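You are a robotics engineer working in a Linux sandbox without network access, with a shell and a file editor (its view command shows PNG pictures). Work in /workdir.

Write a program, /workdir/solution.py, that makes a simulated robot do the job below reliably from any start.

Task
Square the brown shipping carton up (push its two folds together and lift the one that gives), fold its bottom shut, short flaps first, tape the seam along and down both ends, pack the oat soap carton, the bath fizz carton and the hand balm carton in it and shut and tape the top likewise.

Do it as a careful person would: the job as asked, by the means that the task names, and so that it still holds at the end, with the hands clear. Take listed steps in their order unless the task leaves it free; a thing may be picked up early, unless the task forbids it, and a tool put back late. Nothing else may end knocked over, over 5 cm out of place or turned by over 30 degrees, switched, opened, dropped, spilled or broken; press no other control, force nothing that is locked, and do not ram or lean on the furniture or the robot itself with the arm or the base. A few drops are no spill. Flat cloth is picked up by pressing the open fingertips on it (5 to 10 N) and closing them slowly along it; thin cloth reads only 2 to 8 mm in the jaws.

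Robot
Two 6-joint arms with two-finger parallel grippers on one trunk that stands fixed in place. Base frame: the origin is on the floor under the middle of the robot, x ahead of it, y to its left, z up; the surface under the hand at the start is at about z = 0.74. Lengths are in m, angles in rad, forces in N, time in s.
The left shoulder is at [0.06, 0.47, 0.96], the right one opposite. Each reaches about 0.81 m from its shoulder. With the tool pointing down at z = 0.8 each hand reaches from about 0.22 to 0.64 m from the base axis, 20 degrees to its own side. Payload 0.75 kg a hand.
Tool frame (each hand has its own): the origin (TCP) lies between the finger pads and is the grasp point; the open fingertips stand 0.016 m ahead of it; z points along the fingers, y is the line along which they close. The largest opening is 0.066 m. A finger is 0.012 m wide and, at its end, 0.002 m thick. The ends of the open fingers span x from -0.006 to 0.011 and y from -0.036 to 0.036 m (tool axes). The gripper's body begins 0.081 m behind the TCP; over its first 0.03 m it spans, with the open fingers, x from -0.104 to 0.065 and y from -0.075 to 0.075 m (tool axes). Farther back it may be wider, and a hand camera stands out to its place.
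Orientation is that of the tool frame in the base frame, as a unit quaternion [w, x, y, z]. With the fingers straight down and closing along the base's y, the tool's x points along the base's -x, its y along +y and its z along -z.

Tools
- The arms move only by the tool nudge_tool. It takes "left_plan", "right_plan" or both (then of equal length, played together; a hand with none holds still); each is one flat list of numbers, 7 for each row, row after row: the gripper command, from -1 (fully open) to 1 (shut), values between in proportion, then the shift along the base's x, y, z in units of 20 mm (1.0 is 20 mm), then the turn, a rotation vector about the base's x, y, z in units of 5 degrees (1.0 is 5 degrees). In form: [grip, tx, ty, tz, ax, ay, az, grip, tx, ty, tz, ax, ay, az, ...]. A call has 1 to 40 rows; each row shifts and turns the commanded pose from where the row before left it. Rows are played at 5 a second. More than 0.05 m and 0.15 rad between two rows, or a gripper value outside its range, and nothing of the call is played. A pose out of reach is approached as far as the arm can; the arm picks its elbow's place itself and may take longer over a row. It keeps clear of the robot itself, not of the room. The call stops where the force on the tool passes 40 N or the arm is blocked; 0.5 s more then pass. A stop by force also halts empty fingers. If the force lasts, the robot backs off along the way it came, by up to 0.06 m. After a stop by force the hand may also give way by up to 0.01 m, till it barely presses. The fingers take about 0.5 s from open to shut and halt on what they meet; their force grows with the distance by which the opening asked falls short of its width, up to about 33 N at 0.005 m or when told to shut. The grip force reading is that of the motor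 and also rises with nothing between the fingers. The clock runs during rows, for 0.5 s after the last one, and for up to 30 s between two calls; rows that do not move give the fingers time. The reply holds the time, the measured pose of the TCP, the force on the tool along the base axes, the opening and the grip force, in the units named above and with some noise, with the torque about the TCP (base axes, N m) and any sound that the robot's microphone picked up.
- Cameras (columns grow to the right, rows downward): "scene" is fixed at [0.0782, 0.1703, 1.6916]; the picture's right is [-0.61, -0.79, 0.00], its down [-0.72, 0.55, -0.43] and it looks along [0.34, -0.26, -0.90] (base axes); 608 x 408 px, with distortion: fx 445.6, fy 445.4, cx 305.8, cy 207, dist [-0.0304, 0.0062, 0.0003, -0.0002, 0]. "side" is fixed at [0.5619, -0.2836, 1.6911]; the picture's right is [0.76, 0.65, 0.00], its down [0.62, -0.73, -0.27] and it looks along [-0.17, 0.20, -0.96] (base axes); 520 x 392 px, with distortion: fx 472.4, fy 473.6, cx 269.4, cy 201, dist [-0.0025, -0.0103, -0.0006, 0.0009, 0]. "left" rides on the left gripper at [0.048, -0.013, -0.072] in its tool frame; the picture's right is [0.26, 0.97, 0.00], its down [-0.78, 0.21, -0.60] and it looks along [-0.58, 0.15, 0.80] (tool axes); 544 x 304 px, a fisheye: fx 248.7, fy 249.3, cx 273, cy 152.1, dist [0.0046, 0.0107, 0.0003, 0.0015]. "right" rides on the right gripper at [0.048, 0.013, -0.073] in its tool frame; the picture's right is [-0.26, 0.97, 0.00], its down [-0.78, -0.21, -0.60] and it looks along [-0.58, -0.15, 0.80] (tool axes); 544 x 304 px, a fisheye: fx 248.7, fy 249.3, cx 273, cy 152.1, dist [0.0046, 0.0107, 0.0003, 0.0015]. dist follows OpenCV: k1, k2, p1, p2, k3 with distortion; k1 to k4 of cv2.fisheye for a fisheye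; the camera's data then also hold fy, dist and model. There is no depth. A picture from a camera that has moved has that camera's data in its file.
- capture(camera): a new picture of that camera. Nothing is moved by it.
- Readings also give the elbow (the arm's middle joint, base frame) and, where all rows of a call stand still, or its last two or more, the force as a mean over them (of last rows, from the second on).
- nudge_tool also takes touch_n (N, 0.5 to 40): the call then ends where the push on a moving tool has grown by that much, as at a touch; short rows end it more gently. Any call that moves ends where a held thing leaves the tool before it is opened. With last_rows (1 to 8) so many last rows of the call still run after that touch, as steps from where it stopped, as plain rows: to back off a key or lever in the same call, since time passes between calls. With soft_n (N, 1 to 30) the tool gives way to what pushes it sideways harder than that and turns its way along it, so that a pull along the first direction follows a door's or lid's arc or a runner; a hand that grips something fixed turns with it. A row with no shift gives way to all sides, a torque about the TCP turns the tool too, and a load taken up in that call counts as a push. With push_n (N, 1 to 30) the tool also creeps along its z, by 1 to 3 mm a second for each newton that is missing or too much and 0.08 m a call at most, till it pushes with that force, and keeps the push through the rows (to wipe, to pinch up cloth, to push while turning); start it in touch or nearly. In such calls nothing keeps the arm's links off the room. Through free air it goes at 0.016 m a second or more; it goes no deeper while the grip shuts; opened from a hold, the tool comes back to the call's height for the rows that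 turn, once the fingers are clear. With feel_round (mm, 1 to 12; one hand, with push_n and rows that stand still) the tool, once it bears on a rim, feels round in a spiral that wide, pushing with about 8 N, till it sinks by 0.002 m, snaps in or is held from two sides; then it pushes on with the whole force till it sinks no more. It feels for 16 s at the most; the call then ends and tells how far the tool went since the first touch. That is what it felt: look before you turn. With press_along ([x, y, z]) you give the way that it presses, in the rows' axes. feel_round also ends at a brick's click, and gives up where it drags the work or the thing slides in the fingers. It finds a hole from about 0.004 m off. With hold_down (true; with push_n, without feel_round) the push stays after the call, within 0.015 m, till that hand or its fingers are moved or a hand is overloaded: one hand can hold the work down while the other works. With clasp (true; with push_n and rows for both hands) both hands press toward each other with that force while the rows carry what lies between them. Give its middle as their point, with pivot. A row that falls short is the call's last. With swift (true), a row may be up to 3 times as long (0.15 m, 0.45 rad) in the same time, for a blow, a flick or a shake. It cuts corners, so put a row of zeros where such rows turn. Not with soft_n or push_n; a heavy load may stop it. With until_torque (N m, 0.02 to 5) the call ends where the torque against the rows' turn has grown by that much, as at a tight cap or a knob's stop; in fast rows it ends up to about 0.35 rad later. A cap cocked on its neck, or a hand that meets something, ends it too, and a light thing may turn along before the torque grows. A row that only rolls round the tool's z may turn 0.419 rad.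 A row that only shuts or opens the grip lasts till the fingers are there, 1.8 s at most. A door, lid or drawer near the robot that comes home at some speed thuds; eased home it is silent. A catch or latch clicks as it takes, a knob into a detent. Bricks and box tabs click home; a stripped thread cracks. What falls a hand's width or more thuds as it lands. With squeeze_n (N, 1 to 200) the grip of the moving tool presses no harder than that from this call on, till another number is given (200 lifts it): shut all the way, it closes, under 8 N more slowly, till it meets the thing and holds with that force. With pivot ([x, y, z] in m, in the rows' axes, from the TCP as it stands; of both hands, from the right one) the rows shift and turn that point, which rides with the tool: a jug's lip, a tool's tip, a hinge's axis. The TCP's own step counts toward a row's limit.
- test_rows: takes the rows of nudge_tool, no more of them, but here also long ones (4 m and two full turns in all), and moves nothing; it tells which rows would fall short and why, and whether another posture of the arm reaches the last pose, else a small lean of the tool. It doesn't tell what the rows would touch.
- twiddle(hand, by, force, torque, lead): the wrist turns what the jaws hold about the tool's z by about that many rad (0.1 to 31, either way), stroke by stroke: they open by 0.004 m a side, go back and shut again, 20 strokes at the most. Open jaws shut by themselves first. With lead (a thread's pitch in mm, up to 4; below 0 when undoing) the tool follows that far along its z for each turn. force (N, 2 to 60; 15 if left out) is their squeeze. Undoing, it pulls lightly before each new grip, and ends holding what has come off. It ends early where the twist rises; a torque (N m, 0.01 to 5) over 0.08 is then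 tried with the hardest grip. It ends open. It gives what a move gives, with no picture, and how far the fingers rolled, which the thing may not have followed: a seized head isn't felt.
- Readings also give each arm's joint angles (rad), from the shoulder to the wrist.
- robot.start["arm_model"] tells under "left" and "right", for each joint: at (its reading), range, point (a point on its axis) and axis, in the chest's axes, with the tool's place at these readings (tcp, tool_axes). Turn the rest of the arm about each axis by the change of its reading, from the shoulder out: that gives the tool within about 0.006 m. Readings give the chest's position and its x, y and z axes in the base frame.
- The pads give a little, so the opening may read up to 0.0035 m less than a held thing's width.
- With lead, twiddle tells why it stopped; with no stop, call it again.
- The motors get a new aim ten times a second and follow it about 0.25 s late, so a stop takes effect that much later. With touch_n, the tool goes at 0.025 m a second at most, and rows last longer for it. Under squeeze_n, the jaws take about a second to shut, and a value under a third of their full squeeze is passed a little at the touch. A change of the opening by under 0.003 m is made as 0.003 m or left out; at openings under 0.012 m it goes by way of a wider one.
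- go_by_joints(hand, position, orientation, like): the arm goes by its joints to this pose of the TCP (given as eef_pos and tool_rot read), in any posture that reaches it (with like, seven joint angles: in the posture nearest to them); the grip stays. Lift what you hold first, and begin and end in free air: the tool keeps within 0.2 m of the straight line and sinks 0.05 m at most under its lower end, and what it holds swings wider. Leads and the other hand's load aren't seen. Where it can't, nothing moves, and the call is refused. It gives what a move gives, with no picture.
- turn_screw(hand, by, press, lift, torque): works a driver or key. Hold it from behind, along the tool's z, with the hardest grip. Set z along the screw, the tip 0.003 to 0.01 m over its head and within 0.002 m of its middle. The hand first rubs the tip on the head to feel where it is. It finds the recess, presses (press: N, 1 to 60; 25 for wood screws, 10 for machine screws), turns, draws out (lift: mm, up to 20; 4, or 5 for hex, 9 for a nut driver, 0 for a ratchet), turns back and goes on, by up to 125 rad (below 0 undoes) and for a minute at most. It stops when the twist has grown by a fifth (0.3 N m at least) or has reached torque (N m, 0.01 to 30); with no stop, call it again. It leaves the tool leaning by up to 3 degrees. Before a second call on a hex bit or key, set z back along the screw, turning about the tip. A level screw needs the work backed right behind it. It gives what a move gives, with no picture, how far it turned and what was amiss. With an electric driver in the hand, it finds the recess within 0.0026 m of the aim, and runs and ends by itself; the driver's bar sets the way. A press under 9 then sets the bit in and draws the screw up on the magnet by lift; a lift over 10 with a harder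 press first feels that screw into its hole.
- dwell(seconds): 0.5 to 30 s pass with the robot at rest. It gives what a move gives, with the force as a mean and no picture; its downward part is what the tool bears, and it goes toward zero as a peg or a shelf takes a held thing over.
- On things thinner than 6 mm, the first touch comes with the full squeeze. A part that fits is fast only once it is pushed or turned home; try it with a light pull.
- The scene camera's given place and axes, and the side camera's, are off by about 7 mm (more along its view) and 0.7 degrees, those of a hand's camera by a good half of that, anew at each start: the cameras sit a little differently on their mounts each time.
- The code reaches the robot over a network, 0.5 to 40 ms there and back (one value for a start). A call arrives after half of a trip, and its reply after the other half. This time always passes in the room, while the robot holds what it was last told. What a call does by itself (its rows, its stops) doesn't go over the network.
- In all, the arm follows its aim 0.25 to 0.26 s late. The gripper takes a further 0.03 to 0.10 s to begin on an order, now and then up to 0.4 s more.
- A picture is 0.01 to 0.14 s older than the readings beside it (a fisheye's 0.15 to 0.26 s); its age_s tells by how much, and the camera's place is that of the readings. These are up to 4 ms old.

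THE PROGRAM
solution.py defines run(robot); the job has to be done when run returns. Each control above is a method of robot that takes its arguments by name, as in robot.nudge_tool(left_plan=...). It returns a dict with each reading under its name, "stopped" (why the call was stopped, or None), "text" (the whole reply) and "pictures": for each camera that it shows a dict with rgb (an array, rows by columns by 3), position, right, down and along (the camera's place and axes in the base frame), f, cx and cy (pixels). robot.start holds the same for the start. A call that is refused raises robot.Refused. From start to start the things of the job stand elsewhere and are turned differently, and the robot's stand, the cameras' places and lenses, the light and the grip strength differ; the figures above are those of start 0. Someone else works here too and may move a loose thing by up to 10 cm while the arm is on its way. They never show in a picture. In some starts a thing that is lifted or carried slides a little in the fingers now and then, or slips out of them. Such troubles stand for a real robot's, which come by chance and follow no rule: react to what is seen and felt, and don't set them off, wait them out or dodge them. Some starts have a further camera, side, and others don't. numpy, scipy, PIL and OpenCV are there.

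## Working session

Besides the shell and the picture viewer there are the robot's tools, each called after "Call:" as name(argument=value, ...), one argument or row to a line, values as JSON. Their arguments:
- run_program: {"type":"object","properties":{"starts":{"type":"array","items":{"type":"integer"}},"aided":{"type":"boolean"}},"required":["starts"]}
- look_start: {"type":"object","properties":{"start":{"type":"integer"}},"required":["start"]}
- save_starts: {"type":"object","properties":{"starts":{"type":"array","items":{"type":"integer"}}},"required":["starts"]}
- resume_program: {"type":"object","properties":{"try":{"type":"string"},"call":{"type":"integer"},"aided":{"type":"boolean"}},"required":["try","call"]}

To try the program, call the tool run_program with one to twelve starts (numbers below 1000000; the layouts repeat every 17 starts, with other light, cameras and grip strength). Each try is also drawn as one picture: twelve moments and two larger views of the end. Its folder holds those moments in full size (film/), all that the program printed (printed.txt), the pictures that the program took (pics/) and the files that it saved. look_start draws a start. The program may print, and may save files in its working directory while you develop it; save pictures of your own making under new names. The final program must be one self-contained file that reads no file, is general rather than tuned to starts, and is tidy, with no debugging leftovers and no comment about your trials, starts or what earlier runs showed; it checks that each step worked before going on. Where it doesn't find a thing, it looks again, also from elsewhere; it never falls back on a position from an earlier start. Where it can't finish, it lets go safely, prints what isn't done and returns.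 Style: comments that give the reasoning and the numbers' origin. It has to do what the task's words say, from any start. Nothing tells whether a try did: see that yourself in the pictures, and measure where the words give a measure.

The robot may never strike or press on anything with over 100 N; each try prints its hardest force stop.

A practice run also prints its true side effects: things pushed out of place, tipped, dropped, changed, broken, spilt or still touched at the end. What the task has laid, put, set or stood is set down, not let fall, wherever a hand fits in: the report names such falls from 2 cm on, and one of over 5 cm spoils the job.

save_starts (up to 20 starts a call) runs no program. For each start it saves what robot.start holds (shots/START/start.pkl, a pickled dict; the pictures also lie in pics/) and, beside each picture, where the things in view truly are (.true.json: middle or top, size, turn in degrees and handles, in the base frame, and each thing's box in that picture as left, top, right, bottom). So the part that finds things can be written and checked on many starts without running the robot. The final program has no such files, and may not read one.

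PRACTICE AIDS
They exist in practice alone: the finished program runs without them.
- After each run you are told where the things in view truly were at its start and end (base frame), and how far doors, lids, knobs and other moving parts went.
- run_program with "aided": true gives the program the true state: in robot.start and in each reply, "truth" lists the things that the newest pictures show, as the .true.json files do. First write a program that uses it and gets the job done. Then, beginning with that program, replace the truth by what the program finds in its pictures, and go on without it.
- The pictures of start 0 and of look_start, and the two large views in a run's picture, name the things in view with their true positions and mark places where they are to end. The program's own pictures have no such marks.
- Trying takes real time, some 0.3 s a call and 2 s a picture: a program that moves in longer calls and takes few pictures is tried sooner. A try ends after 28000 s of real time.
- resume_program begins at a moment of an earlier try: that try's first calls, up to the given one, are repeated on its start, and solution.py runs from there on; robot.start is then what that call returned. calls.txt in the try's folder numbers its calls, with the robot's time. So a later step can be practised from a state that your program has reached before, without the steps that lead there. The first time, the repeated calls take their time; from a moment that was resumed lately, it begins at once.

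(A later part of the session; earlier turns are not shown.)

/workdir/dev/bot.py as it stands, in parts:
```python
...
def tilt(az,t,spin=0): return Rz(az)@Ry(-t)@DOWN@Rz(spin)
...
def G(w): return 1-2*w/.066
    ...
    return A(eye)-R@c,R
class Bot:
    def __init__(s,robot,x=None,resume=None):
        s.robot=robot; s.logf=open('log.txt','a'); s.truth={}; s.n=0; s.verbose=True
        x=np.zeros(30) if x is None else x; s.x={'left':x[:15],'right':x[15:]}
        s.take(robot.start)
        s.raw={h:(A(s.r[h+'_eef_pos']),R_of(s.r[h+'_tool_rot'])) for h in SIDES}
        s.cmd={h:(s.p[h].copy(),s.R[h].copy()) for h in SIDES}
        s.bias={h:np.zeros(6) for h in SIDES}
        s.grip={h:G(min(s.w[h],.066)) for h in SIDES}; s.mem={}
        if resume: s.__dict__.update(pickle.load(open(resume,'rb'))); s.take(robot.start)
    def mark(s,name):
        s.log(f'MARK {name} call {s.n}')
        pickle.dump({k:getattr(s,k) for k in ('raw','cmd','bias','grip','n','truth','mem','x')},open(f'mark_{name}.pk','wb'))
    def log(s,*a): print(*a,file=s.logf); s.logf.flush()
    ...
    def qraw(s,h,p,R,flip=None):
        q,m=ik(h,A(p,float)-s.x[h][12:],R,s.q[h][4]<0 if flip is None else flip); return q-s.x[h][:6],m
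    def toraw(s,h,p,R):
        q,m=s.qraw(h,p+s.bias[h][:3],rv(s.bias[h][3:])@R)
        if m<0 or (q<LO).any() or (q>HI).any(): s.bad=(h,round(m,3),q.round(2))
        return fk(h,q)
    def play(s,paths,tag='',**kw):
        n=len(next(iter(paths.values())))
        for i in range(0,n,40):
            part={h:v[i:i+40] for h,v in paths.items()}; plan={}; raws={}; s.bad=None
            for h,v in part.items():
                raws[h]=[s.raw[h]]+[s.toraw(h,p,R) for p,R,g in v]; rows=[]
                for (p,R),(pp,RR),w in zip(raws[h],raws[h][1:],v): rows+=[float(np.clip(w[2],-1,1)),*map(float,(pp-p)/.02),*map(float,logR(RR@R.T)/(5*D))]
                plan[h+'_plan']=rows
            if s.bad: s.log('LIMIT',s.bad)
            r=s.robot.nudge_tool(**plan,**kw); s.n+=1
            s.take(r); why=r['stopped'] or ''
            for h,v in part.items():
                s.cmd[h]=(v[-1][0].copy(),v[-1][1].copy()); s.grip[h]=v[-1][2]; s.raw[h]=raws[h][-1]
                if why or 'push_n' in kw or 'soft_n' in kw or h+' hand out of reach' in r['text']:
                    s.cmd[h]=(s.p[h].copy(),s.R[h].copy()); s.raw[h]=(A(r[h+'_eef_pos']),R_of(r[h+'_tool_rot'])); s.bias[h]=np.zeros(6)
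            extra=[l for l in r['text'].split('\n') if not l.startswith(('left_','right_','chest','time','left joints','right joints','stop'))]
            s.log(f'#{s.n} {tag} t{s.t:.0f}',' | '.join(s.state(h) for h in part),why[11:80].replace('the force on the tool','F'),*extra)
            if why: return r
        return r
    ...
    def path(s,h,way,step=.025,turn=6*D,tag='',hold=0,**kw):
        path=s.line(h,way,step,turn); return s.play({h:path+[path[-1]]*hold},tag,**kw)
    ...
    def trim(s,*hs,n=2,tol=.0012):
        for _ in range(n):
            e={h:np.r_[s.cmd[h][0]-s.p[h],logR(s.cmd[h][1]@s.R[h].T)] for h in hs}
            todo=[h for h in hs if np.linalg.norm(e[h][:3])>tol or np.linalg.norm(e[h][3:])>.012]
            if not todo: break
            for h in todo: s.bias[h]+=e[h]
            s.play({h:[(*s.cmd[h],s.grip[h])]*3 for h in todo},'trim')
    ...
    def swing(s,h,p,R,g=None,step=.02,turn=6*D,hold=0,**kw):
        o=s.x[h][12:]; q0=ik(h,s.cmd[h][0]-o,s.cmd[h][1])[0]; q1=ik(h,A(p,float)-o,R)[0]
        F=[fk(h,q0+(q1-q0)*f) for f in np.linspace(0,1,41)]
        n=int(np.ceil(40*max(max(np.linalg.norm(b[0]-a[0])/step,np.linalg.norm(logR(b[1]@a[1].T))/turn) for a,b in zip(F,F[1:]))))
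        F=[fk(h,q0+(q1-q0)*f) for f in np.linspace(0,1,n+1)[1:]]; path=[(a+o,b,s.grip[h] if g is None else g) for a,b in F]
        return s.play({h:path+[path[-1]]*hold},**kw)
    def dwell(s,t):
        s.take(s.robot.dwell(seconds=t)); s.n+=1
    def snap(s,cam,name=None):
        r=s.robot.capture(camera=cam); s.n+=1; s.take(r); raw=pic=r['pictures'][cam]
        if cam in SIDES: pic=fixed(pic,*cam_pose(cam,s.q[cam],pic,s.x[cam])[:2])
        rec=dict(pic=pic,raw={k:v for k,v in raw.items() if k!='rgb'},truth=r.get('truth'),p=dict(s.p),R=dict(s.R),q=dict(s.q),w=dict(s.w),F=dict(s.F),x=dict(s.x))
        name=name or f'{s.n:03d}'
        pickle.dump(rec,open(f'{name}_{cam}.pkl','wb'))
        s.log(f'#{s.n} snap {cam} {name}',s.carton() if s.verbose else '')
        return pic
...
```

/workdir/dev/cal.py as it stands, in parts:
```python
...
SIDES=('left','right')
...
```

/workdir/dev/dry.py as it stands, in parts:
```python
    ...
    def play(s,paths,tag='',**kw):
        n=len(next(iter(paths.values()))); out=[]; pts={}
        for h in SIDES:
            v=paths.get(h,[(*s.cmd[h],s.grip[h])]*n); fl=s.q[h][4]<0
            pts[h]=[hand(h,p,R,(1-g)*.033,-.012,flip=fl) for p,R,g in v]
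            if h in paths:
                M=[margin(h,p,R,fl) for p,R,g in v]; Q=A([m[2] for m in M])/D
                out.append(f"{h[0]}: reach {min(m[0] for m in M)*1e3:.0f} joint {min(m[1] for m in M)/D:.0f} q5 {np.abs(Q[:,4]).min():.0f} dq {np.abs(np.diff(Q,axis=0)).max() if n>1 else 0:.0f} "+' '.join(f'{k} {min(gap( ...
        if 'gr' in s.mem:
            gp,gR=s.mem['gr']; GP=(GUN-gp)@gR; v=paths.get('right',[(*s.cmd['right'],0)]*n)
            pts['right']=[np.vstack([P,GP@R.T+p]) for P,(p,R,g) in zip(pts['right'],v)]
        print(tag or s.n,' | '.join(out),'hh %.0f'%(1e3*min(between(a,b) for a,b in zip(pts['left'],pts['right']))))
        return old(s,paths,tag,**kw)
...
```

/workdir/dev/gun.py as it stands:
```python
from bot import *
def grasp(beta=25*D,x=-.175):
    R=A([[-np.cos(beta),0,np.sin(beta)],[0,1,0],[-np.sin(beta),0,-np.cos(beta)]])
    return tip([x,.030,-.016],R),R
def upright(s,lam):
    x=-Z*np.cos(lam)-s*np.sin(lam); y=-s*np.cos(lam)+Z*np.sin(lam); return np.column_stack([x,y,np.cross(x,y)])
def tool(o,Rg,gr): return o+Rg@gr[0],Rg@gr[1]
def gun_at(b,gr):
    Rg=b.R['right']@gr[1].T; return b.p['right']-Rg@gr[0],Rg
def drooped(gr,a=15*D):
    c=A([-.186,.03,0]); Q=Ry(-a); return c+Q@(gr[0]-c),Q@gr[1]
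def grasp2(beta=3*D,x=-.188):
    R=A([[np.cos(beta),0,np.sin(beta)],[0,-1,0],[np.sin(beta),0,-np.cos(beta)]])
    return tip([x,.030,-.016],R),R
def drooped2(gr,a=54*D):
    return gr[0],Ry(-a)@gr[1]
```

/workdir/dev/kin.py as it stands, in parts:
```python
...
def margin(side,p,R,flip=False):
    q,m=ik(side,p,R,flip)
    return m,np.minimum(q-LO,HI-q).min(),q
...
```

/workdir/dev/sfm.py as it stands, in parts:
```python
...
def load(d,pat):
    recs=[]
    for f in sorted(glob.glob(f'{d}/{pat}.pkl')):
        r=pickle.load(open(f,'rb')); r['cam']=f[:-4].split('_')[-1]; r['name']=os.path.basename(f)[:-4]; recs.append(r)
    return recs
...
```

View /workdir/v/m.png

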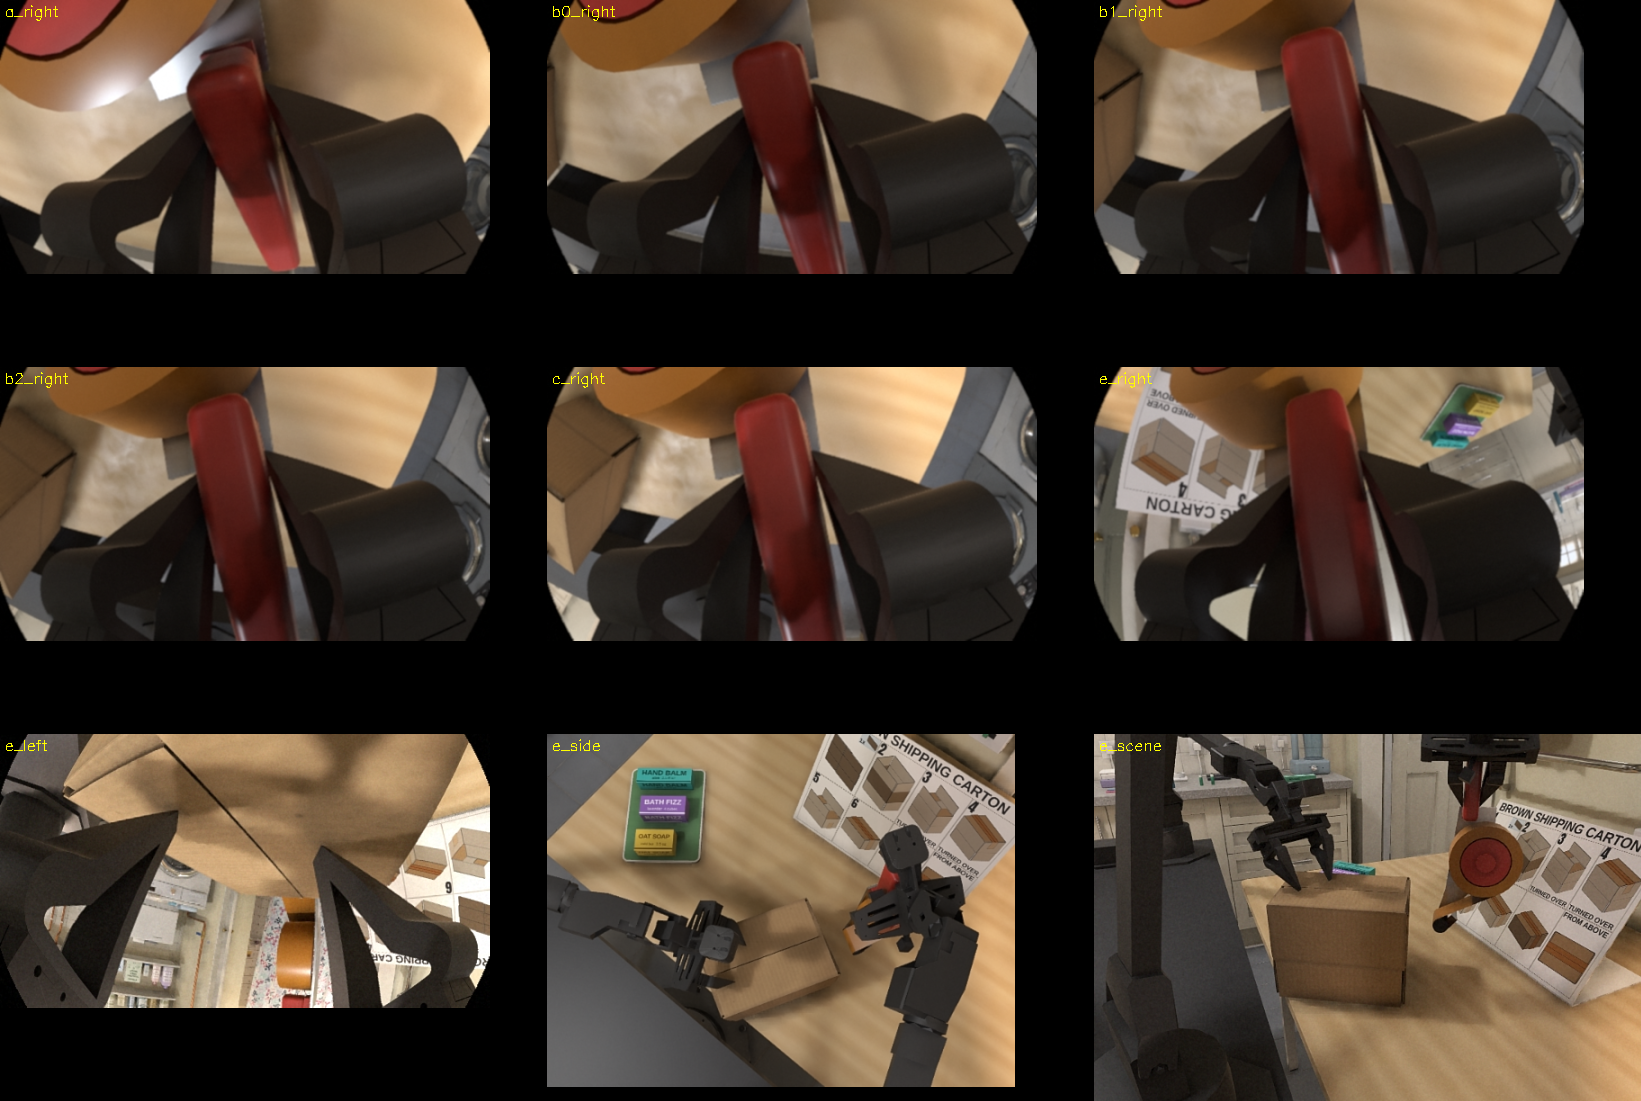

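View /workdir/runs/029_start8/film.png

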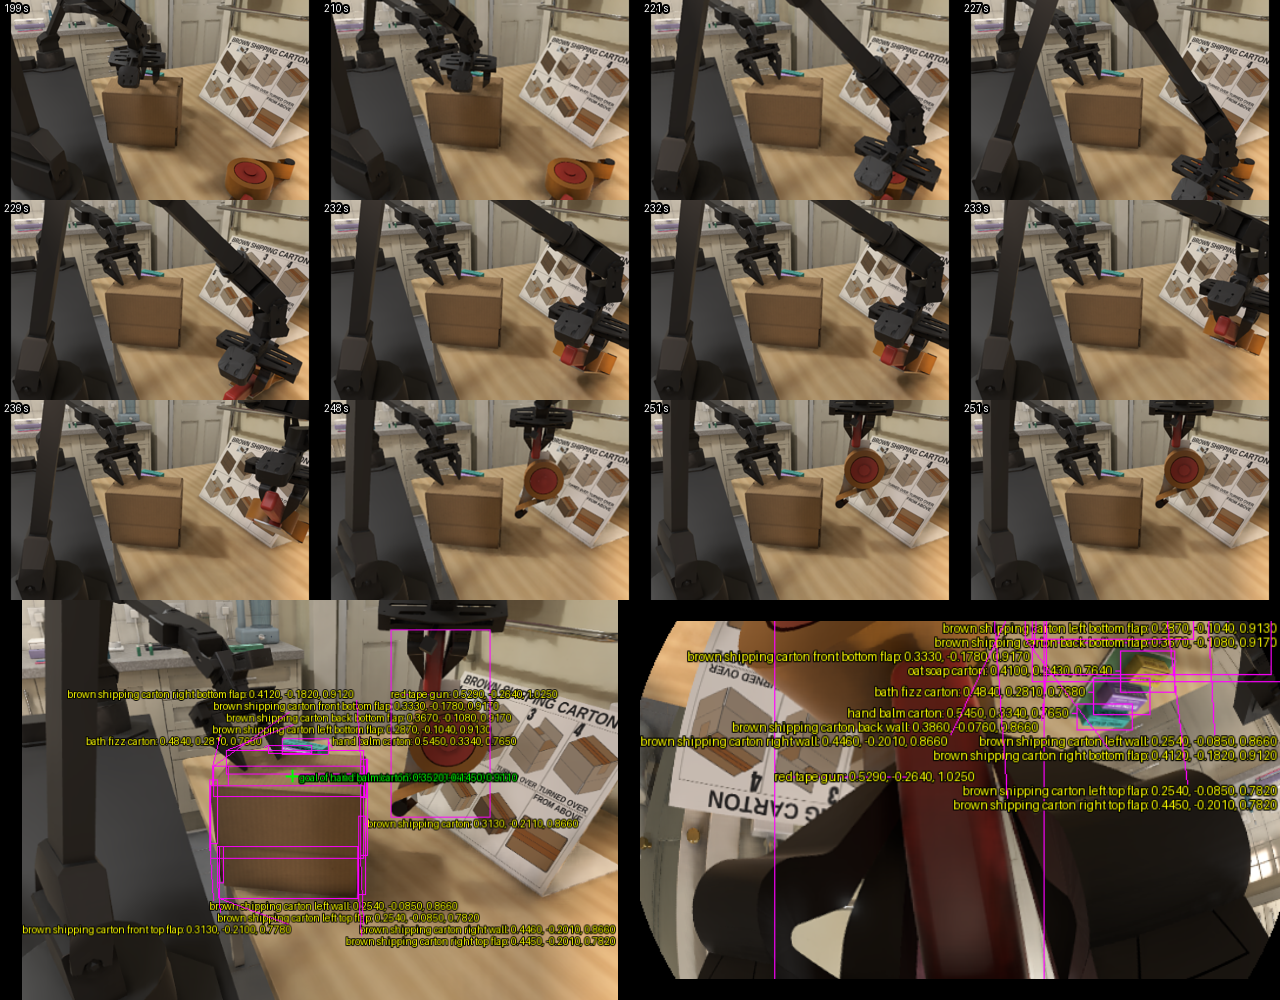

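```bash
cd /workdir
python3 - <<'E'
import re
s=open('dev/bot.py').read()
s=s.replace("class Bot:","KP=A([43,265,227,10.4,37,10.4])\ndef wrench(p,*fs):\n    return sum((np.r_[f,np.cross(A(a)-p,f)] for a,f in fs),np.zeros(6))\nclass Bot:")
s=s.replace("s.grip={h:G(min(s.w[h],.066)) for h in SIDES}; s.mem={}","s.grip={h:G(min(s.w[h],.066)) for h in SIDES}; s.mem={}; s.load={h:None for h in SIDES}; s.push={h:np.zeros(6) for h in SIDES}; s.ident=[]")
s=s.replace("('raw','cmd','bias','grip','n','truth','mem','x')","('raw','cmd','bias','grip','n','truth','mem','x','load','push')")
s=s.replace("""    def toraw(s,h,p,R):
        q,m=s.qraw(h,p+s.bias[h][:3],rv(s.bias[h][3:])@R)
""","""    def toraw(s,h,p,R,w=None):
        q,m=s.qraw(h,p+s.bias[h][:3],rv(s.bias[h][3:])@R)
        w=s.push[h] if w is None else w
        if s.load[h] is not None: w=w+wrench(p,(p+R@s.load[h][0],s.load[h][1]*Z))
        q=q+jac(h,q+s.x[h][:6]).T@w/KP
""")
s=s.replace("[s.toraw(h,p,R) for p,R,g in v]","[s.toraw(h,w[0],w[1],w[3] if len(w)>3 else None) for w in v]")
s=s.replace("s.raw[h]=raws[h][-1]\n","s.raw[h]=raws[h][-1]\n                if len(v[-1])>3: s.push[h]=v[-1][3]\n                if not why: s.ident.append((h,ik(h,*s.raw[h],s.q[h][4]<0)[0],s.q[h],s.F[h],A(r.get(h+'_ft_torque',[0,0,0])))); pickle.dump(s.ident,open('ident.pk','wb'))\n")
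s=s.replace("s.bias[h]=np.zeros(6)\n            extra","s.bias[h]=np.zeros(6); s.push[h]=np.zeros(6)\n            extra")
open('dev/bot.py','w').write(s)
s=open('dev/dry.py').read()
s=s.replace("for p,R,g in v]","for p,R,g,*_ in v]").replace("for P,(p,R,g) in","for P,(p,R,g,*_) in")
open('dev/dry.py','w').write(s)
E
cat > solution.py <<'E'
import sys; sys.path.insert(0,'/workdir/dev')
from col import *
MARK='/workdir/runs/029_start8/mark_up.pk'
def frame(b,z):
    t=b.truth['C']; yaw=t['yaw']*D; o=A([*t['centre'][:2],z])+Rz(yaw)@A([0,.077,0])
    b.mem.update(o=o,yaw=yaw); b.log('frame',o,yaw/D); Rc=Rz(yaw)
    return yaw,Rc,lambda u,v,z:o+Rc@A([u,v,z])
def run(robot):
    b=Bot(robot,None,MARK); b.verbose=False
    yaw,Rc,P=frame(b,.917); b.mem['obs']={}; s=-Rc[:,0]; U=Rc[:,0]
    a=51.5*D; Rg=A([[np.cos(a),0,np.sin(a)],[0,-1,0],[np.sin(a),0,-np.cos(a)]]); og=A([.042,-.014,.038])-Rg@A([-.1487,.0523,0])
    gr=b.mem['gr']=(-Rg.T@og,Rg.T)
    b.load['right']=(og+Rg@A([-.115,.045,0]),4.5); b.bias['right'][:]=0
    def see(n,cams=('scene',)):
        for c in cams: b.snap(c,n)
        t=b.truth['red tape gun']; oo,RR=gun_at(b,gr); c=b.truth['C']
        b.log('   nose',(oo-P(0,0,0))@Rc*1e3//1,'err',(A(t['centre'])-(oo+RR@A([-.1487,.0523,0])))@Rc*1e3//1,(A(t['handles'][0])-(oo+RR@A([-.242,.035,0])))@Rc*1e3//1,'F',(b.F['right']@Rc).round(),'C',(A(c['centre'])-P(0,-.077,-.051))@Rc*1e3//1,c['yaw'])
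    cur=[A([.17,-.03,0,0,0])]
    def go(*way,tag='',step=.005,**k):
        rows=[]
        for w in way:
            w=A(w,float); d=w-cur[0]; n=int(max(1,np.ceil(max(np.hypot(*d[:2])/step,abs(d[2])/2.5,np.hypot(*d[3:])/2))))
            for j in range(1,n+1):
                u,z,lam,fu,fz=cur[0]+d*j/n; p,R=tool(P(u,0,z),upright(s,lam*D),gr)
                rows.append((p,R,1,wrench(p,(P(u,0,z),fu*U+fz*Z))))
            cur[0]=w
        return b.play({'right':rows+rows[-1:]},tag,**k)
    go((.15,-.045,0,0,0),tag='near'); see('a'); b.trim('right'); see('a'); b.mark('near')
    go((.126,-.045,0,0,0),(.126,-.045,0,-9,0),tag='press'); see('b')
    go((.126,-.02,0,-9,2),tag='up'); see('c')
    go((.126,0,0,-9,2),tag='up'); see('c')
    go(*[(.114+.012*np.cos(t),.002+.012*np.sin(t),0,-9*np.cos(t)-2*np.sin(t),-9*np.sin(t)+2*np.cos(t)) for t in A([20,45,70,90])*D],tag='corner'); see('d',('left','scene'))
    go((.06,.014,0,-2,-9),tag='top'); see('e',('left','side','scene')); b.mark('top')
E
python3 dev/dry.py 2>&1 | tail -20
```

```text
near r: reach 93 joint 57 q5 60 dq 1 tab 335 plat 361 hh 143
press r: reach 111 joint 60 q5 58 dq 1 tab 335 plat 346 hh 124
up r: reach 107 joint 62 q5 59 dq 1 tab 340 plat 350 hh 127
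up r: reach 95 joint 60 q5 63 dq 1 tab 365 plat 368 hh 128
corner r: reach 90 joint 58 q5 66 dq 1 tab 383 plat 381 hh 116
top r: reach 94 joint 59 q5 63 dq 1 tab 394 plat 357 hh 64
```

```bash
cd /workdir; ls runs | tail -3; head -5 solution.py; grep -n "KP" dev/bot.py
```

```text
027_start8
028_start8
029_start8
import sys; sys.path.insert(0,'/workdir/dev')
from col import *
MARK='/workdir/runs/029_start8/mark_up.pk'
def frame(b,z):
    t=b.truth['C']; yaw=t['yaw']*D; o=A([*t['centre'][:2],z])+Rz(yaw)@A([0,.077,0])
11:KP=A([43,265,227,10.4,37,10.4])
47:        q=q+jac(h,q+s.x[h][:6]).T@w/KP
```

Call:
resume_program(
  try="029_start8",
  call=198,
  aided=true,
)

```text
start 8: the program ran to its end; ended at 267 s after 18 calls; force stops 0; side effects: carton back bottom is still touched; carton front bottom is still touched; ct gun is still touched; picture: runs/030_start8/film.png
truly, at the start (base frame, m): brown shipping carton middle [0.401, -0.083, 0.742], turned -76.0 degrees; oat soap carton middle [0.41, 0.243, 0.764], turned -52.0 degrees; brown shipping carton inside top [0.358, -0.094, 0.818], turned -76.0 degrees; bath fizz carton middle [0.484, 0.281, 0.768], turned -52.0 degrees; hand balm carton middle [0.545, 0.334, 0.765], turned -52.0 degrees; green work board middle [0.48, 0.284, 0.744], turned -52.0 degrees; brown shipping carton left bottom flap middle [0.31, -0.069, 0.748], turned to 0.0 degrees (shut 90.0, open 0.0); brown shipping carton front bottom flap middle [0.315, -0.104, 0.742], turned to 0.0 degrees (shut 90.0, open 0.0); brown shipping carton left wall middle [0.392, -0.049, 0.748], turned to 2.0 degrees (shut 90.0, open 0.0); brown shipping carton left top flap middle [0.475, -0.028, 0.748], turned to 0.0 degrees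 (shut 90.0, open 0.0); brown shipping carton back bottom flap middle [0.351, -0.25, 0.751], turned to 0.0 degrees (shut 90.0, open 0.0); brown shipping carton front top flap middle [0.487, -0.062, 0.742], turned to 0.0 degrees (shut 90.0, open 0.0); brown shipping carton back wall middle [0.437, -0.228, 0.751], turned to 178.0 degrees (shut 90.0, open 0.0); brown shipping carton right bottom flap middle [0.363, -0.283, 0.744], turned to -0.0 degrees (shut 90.0, open 0.0); brown shipping carton right wall middle [0.446, -0.263, 0.744], turned to 2.0 degrees (shut 90.0, open 0.0); brown shipping carton back top flap middle [0.523, -0.207, 0.751], turned to 0.0 degrees (shut 90.0, open 0.0)
truly, at the end (base frame, m): brown shipping carton middle [0.296, -0.214, 0.866], turned -32.0 degrees; oat soap carton middle [0.41, 0.243, 0.764], turned -52.0 degrees; brown shipping carton inside top [0.337, -0.15, 0.911], turned -32.0 degrees; bath fizz carton middle [0.484, 0.281, 0.768], turned -52.0 degrees; hand balm carton middle [0.545, 0.334, 0.765], turned -52.0 degrees; brown shipping carton left bottom flap middle [0.273, -0.107, 0.913], turned to 90.3 degrees (shut 90.0, open 0.0); brown shipping carton back bottom flap middle [0.352, -0.114, 0.917], turned to 90.3 degrees (shut 90.0, open 0.0); brown shipping carton front bottom flap middle [0.316, -0.182, 0.917], turned to 90.3 degrees (shut 90.0, open 0.0); red tape gun middle [0.432, -0.209, 1.071], turned -137.0 degrees; brown shipping carton left wall middle [0.24, -0.088, 0.866], turned to 92.4 degrees (shut 90.0, open 0.0); brown shipping carton back wall middle [0.373, -0.081, 0.866], turned to 87.6 degrees (shut 90.0, open 0.0); brown shipping carton right bottom flap middle [0.396, -0.189, 0.912], turned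 to 91.5 degrees (shut 90.0, open 0.0); brown shipping carton left top flap middle [0.24, -0.088, 0.782], turned to 0.0 degrees (shut 90.0, open 0.0); brown shipping carton right wall middle [0.429, -0.208, 0.866], turned to 92.4 degrees (shut 90.0, open 0.0); brown shipping carton front top flap middle [0.297, -0.213, 0.778], turned to 3.1 degrees (shut 90.0, open 0.0); brown shipping carton right top flap middle [0.429, -0.208, 0.781], turned to -0.0 degrees (shut 90.0, open 0.0)
truly, parts that move: brown shipping carton left bottom flap turns from 90 (shut) to 0 (open) degrees: 0 at the start, 0 to 90.3 on the way, 90.3 at the end; brown shipping carton front bottom flap turns from 90 (shut) to 0 (open) degrees: 0 at the start, 0 to 90.3 on the way, 90.3 at the end; brown shipping carton left wall turns from 90 (shut) to 0 (open) degrees: 2 at the start, 2 to 92.4 on the way, 92.4 at the end; brown shipping carton left top flap turns from 90 (shut) to 0 (open) degrees: 0 at the start, 0 to 0 on the way, 0 at the end; brown shipping carton back bottom flap turns from 90 (shut) to 0 (open) degrees: 0 at the start, 0 to 90.3 on the way, 90.3 at the end; brown shipping carton front top flap turns from 90 (shut) to 0 (open) degrees: 0 at the start, 0 to 3.9 on the way, 3.1 at the end; brown shipping carton back wall turns from 90 (shut) to 0 (open) degrees: 178 at the start, 87.6 to 178 on the way, 87.6 at the end; brown shipping carton right bottom flap turns from 90 (shut) to 0 (open) degrees: -0 at the start, -0 to 91.5 on the way, 91.5 at the end
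```

```bash
cd /workdir; ./lg | grep -v snap; python3 - <<'E'
import sys; sys.path.insert(0,'dev')
from bot import *
for h,qc,q,F,T in pickle.load(open('runs/030_start8/ident.pk','rb')):
    print(((qc-q)/D).round(1),(KP*(qc-q)).round(2),(-jac(h,q).T@np.r_[F,T]).round(2))
E
python3 mont.py last '?_scene,?_left' 4 0.75
```

```text
frame [ 0.3527 -0.145   0.917 ] -31.0
#199 near t253 r[0.525 -0.228 1.072] e[6 6 -5][1 1 -0] F[5 0 -3] w22 
   nose [147.  10. -49.] err [-1.  0. -1.] [-2.  0. -1.] F [ 4.  3. -3.] C [0. 0. 0.] -31.0
#201 trim t254 r[0.519 -0.233 1.078] e[0 1 1][0 -0 -0] F[4 1 -3] w22 
#202 trim t255 r[0.519 -0.234 1.077] e[-0 0 0][-0 -0 -0] F[4 1 -4] w22 
   nose [150.   0. -45.] err [-2.  0.  0.] [-2.  0. -1.] F [ 3.  3. -4.] C [0. 0. 0.] -31.0
MARK near call 203
#204 press t258 r[0.475 -0.189 1.092] e[-24 33 15][9 5 3] F[11 -4 -6] w29  heard: rip
   nose [ 57.  30. -22.] err [14. -1.  0.] [-9.  5. -3.] F [11.  3. -6.] C [-13. -13.   0.] -32.0
#206 up t260 r[0.472 -0.185 1.119] e[-27 37 18][10 4 5] F[10 -6 -5] w30 
   nose [53. 34.  5.] err [16. -1.  0.] [-10.   5.  -3.] F [11.  0. -5.] C [-14. -13.   0.] -32.0
   nose [-22.  46.  50.] err [-4. -7. -9.] [-3. -1. -7.] F [-1. -2. -5.] C [-13. -13.   0.] -32.0
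#210 corner t264 r[0.473 -0.206 1.131] e[-15 9 -5][-1 3 1] F[1 2 3] w22  heard: rip
   nose [88. -9. 11.] err [-4. -9. -6.] [-1. -3. -7.] F [0. 2. 3.] C [-14. -12.   0.] -32.0
#213 top t267 r[0.433 -0.186 1.133] e[-9 1 -3][-2 1 1] F[4 2 5] w22 
   nose [ 51. -12.  11.] err [-3. -9. -7.] [-1. -2. -7.] F [3. 3. 5.] C [-14. -12.   0.] -32.0
MARK top call 216
[-0.  -2.3  0.9  0.6 -0.4 -0.5] [ -0.03 -10.77   3.43   0.11  -0.24  -0.09] [ 0.9  -2.37 -0.67  0.38  0.48 -0.02]
[-0.1 -2.3  0.9  0.2 -0.3 -0.6] [ -0.09 -10.78   3.61   0.03  -0.16  -0.11] [ 0.37 -2.16 -0.56  0.16  0.54 -0.06]
[-0.2 -2.2  0.9  0.5 -0.1 -0.9] [ -0.17 -10.05   3.53   0.09  -0.08  -0.16] [ 0.39 -2.38 -0.71  0.16  0.52 -0.12]
[ 3.6 -1.7  1.1  3.8  1.2  6.8] [ 2.71 -7.95  4.48  0.69  0.76  1.23] [ 4.54 -2.42  0.73  3.26  2.84  1.61]
[ 3.6 -1.9  0.7  3.7  1.2  8.7] [ 2.71 -8.89  2.95  0.68  0.75  1.58] [ 5.05 -2.05  0.45  3.54  2.36  1.61]
[-0.4 -1.2  0.5  0.9  0.1 -0.5] [-0.3  -5.36  2.07  0.16  0.06 -0.1 ] [-0.3  -1.69 -1.94  0.53 -0.67  0.05]
[-0.7 -1.1  1.3 -0.7 -0.6 -3. ] [-0.52 -5.03  5.29 -0.14 -0.36 -0.54] [-0.31  0.93  1.07 -0.97  0.2  -0.43]
[ 0.3 -1.1  1.4  0.  -0.2 -0.5] [ 0.25 -5.04  5.74  0.   -0.1  -0.09] [ 0.55  1.19  2.21 -0.29  1.04 -0.06]
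```

View /workdir/v/m.png

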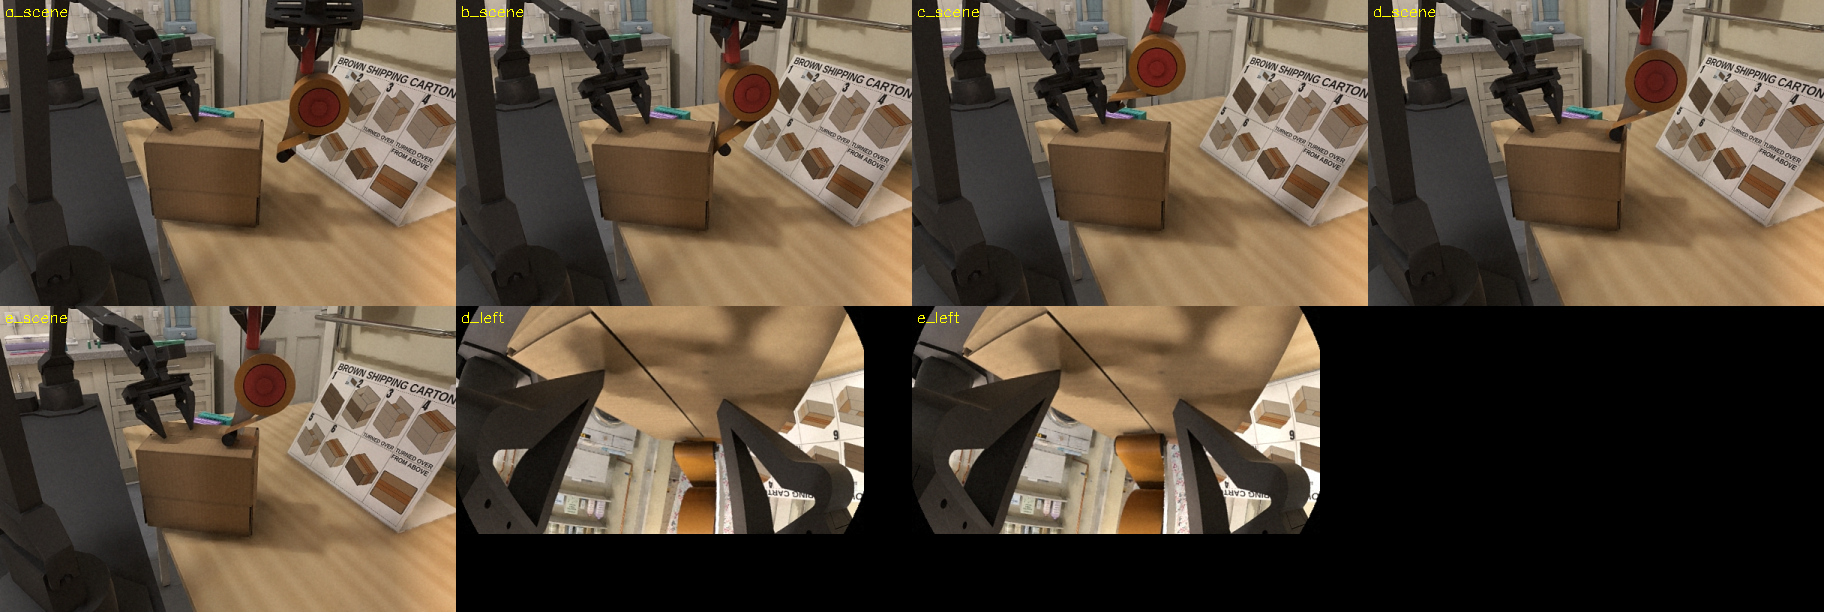

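```bash
cd /workdir; head -c 700 runs/030_start8/calls.txt; echo; tail -3 runs/030_start8/calls.txt | cut -c1-400; cat > solution.py <<'E'
import sys; sys.path.insert(0,'/workdir/dev')
from col import *
def run(robot):
    b=Bot(robot,np.load('/workdir/dev/calT8.npy')); b.verbose=False
    rng=np.random.default_rng(1); out=[]
    def rec():
        b.dwell(1.0); b.dwell(1.0)
        for h in SIDES: out.append((h,ik(h,*b.raw[h])[0],b.q[h],b.F[h],A(b.r[h+'_ft_torque']),b.r['text']))
        pickle.dump(out,open('id.pk','wb'))
    # free air
    for k in range(16):
        T={}
        for h in SIDES:
            while True:
                p=A([rng.uniform(.25,.55),-SG[h]*rng.uniform(.14,.55),rng.uniform(.93,1.12)]); R=tilt(rng.uniform(-np.pi,np.pi),rng.uniform(0,50*D)); R=R@Rz(rng.uniform(-np.pi,np.pi))
                m,j,q=margin(h,p,R)
                if m>.04 and j>.3 and abs(q[4])>.4 and abs(q[5])<2 and abs(q[3])<1.5: break
            T[h]=(p,R)
        for h in SIDES: b.swing(h,*T[h],g=1,step=.035,turn=7.5*D)
        rec()
    # pressing on the table
    for az,t in ((0,0),(90,35),(-90,35),(0,35)):
        T={'left':(A([.33,.45,.74]),tilt(az*D,t*D,-az*D)),'right':(A([.30,-.36,.74]),tilt(az*D,t*D,-az*D))}
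        for h in SIDES: b.swing(h,tip(T[h][0]+.12*Z,T[h][1]),T[h][1],step=.035,turn=7.5*D)
        for d,roll in (([0,0,.01],0),([0,0,-.008],0),([0,0,-.014],0),([0,.015,-.014],0),([0,-.015,-.014],0),([.005,0,-.014],4),([0,0,.1],0)):
            b.go2(*[(tip(T[h][0]+A(d),T[h][1]),T[h][1]@Rz(roll*D)) for h in SIDES],step=.015); rec()
E
```

```text
1 1.8 s nudge_tool
2 4.9 s nudge_tool
3 4.9 s capture
4 8.1 s nudge_tool
5 8.1 s capture
6 11.4 s nudge_tool
7 13.3 s nudge_tool
8 14.5 s nudge_tool
9 16.4 s nudge_tool
10 16.4 s capture
11 16.4 s capture
12 16.4 s capture
13 18.0 s nudge_tool
14 19.1 s nudge_tool
15 20.2 s nudge_tool
16 21.4 s nudge_tool
17 23.5 s nudge_tool
18 26.8 s nudge_tool
19 29.4 s nudge_tool
20 31.1 s nudge_tool
21 31.1 s capture
22 32.6 s nudge_tool
23 32.6 s capture
24 34.6 s nudge_tool
25 34.6 s capture
26 36.6 s nudge_tool
27 36.6 s capture
28 38.7 s nudge_tool
29 38.8 s capture
30 40.7 s nudge_tool
31 40.7 s capture
32 40.7 s capture
33 40.8 s capture
34 42.1 s nudge_tool
35 45.0 s nudge_tool
36 45.1 s capture

214 266.6 s capture
215 266.6 s capture
216 266.7 s capture
```

Call:
run_program(
  starts=[8],
  aided=true,
)

```text
start 8: the program ran to its end; ended at 315 s after 158 calls; force stops 17, the hardest at 67 N; side effects: none; picture: runs/031_start8/film.png
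truly, at the start (base frame, m): brown shipping carton middle [0.401, -0.083, 0.742], turned -76.0 degrees; oat soap carton middle [0.41, 0.243, 0.764], turned -52.0 degrees; brown shipping carton inside top [0.358, -0.094, 0.818], turned -76.0 degrees; bath fizz carton middle [0.484, 0.281, 0.768], turned -52.0 degrees; hand balm carton middle [0.545, 0.334, 0.765], turned -52.0 degrees; green work board middle [0.48, 0.284, 0.744], turned -52.0 degrees; brown shipping carton left bottom flap middle [0.31, -0.069, 0.748], turned to 0.0 degrees (shut 90.0, open 0.0); brown shipping carton front bottom flap middle [0.315, -0.104, 0.742], turned to 0.0 degrees (shut 90.0, open 0.0); brown shipping carton left wall middle [0.392, -0.049, 0.748], turned to 2.0 degrees (shut 90.0, open 0.0); brown shipping carton left top flap middle [0.475, -0.028, 0.748], turned to 0.0 degrees (shut 90.0, open 0.0); brown shipping carton back bottom flap middle [0.351, -0.25, 0.751], turned to 0.0 degrees (shut 90.0, open 0.0); brown shipping carton front top flap middle [0.487, -0.062, 0.742], turned to 0.0 degrees (shut 90.0, open 0.0); brown shipping carton back wall middle [0.437, -0.228, 0.751], turned to 178.0 degrees (shut 90.0, open 0.0); brown shipping carton right bottom flap middle [0.363, -0.283, 0.744], turned to -0.0 degrees (shut 90.0, open 0.0); brown shipping carton right wall middle [0.446, -0.263, 0.744], turned to 2.0 degrees (shut 90.0, open 0.0); brown shipping carton back top flap middle [0.523, -0.207, 0.751], turned to 0.0 degrees (shut 90.0, open 0.0)
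truly, at the end (base frame, m): brown shipping carton middle [0.401, -0.083, 0.742], turned -76.0 degrees; oat soap carton middle [0.41, 0.243, 0.764], turned -52.0 degrees; brown shipping carton inside top [0.358, -0.094, 0.818], turned -76.0 degrees; bath fizz carton middle [0.484, 0.281, 0.768], turned -52.0 degrees; hand balm carton middle [0.545, 0.334, 0.765], turned -52.0 degrees; brown shipping carton right bottom flap middle [0.363, -0.283, 0.744], turned to -0.0 degrees (shut 90.0, open 0.0); brown shipping carton back bottom flap middle [0.351, -0.25, 0.751], turned to 0.0 degrees (shut 90.0, open 0.0); brown shipping carton right wall middle [0.446, -0.263, 0.744], turned to 2.0 degrees (shut 90.0, open 0.0); brown shipping carton back wall middle [0.437, -0.228, 0.751], turned to 178.0 degrees (shut 90.0, open 0.0); red tape gun middle [0.464, -0.5, 0.769], turned 25.0 degrees; green work board middle [0.48, 0.284, 0.744], turned -52.0 degrees; brown shipping carton front bottom flap middle [0.315, -0.104, 0.742], turned to 0.0 degrees (shut 90.0, open 0.0); brown shipping carton right top flap middle [0.528, -0.242, 0.744], turned to -0.0 degrees (shut 90.0, open 0.0); brown shipping carton back top flap middle [0.523, -0.207, 0.751], turned to 0.0 degrees (shut 90.0, open 0.0); brown shipping carton left bottom flap middle [0.31, -0.069, 0.748], turned to 0.0 degrees (shut 90.0, open 0.0); brown shipping carton left wall middle [0.392, -0.049, 0.748], turned to 2.0 degrees (shut 90.0, open 0.0)
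truly, parts that move: brown shipping carton left bottom flap turns from 90 (shut) to 0 (open) degrees: 0 at the start, 0 to 0 on the way, 0 at the end; brown shipping carton front bottom flap turns from 90 (shut) to 0 (open) degrees: 0 at the start, 0 to 0 on the way, 0 at the end; brown shipping carton left wall turns from 90 (shut) to 0 (open) degrees: 2 at the start, 2 to 2 on the way, 2 at the end; brown shipping carton left top flap turns from 90 (shut) to 0 (open) degrees: 0 at the start, 0 to 0 on the way, 0 at the end; brown shipping carton back bottom flap turns from 90 (shut) to 0 (open) degrees: 0 at the start, 0 to 0 on the way, 0 at the end; brown shipping carton front top flap turns from 90 (shut) to 0 (open) degrees: 0 at the start, 0 to 0 on the way, 0 at the end; brown shipping carton back wall turns from 90 (shut) to 0 (open) degrees: 178 at the start, 178 to 178 on the way, 178 at the end; brown shipping carton right bottom flap turns from 90 (shut) to 0 (open) degrees: -0 at the start, -0 to -0 on the way, -0 at the end
```

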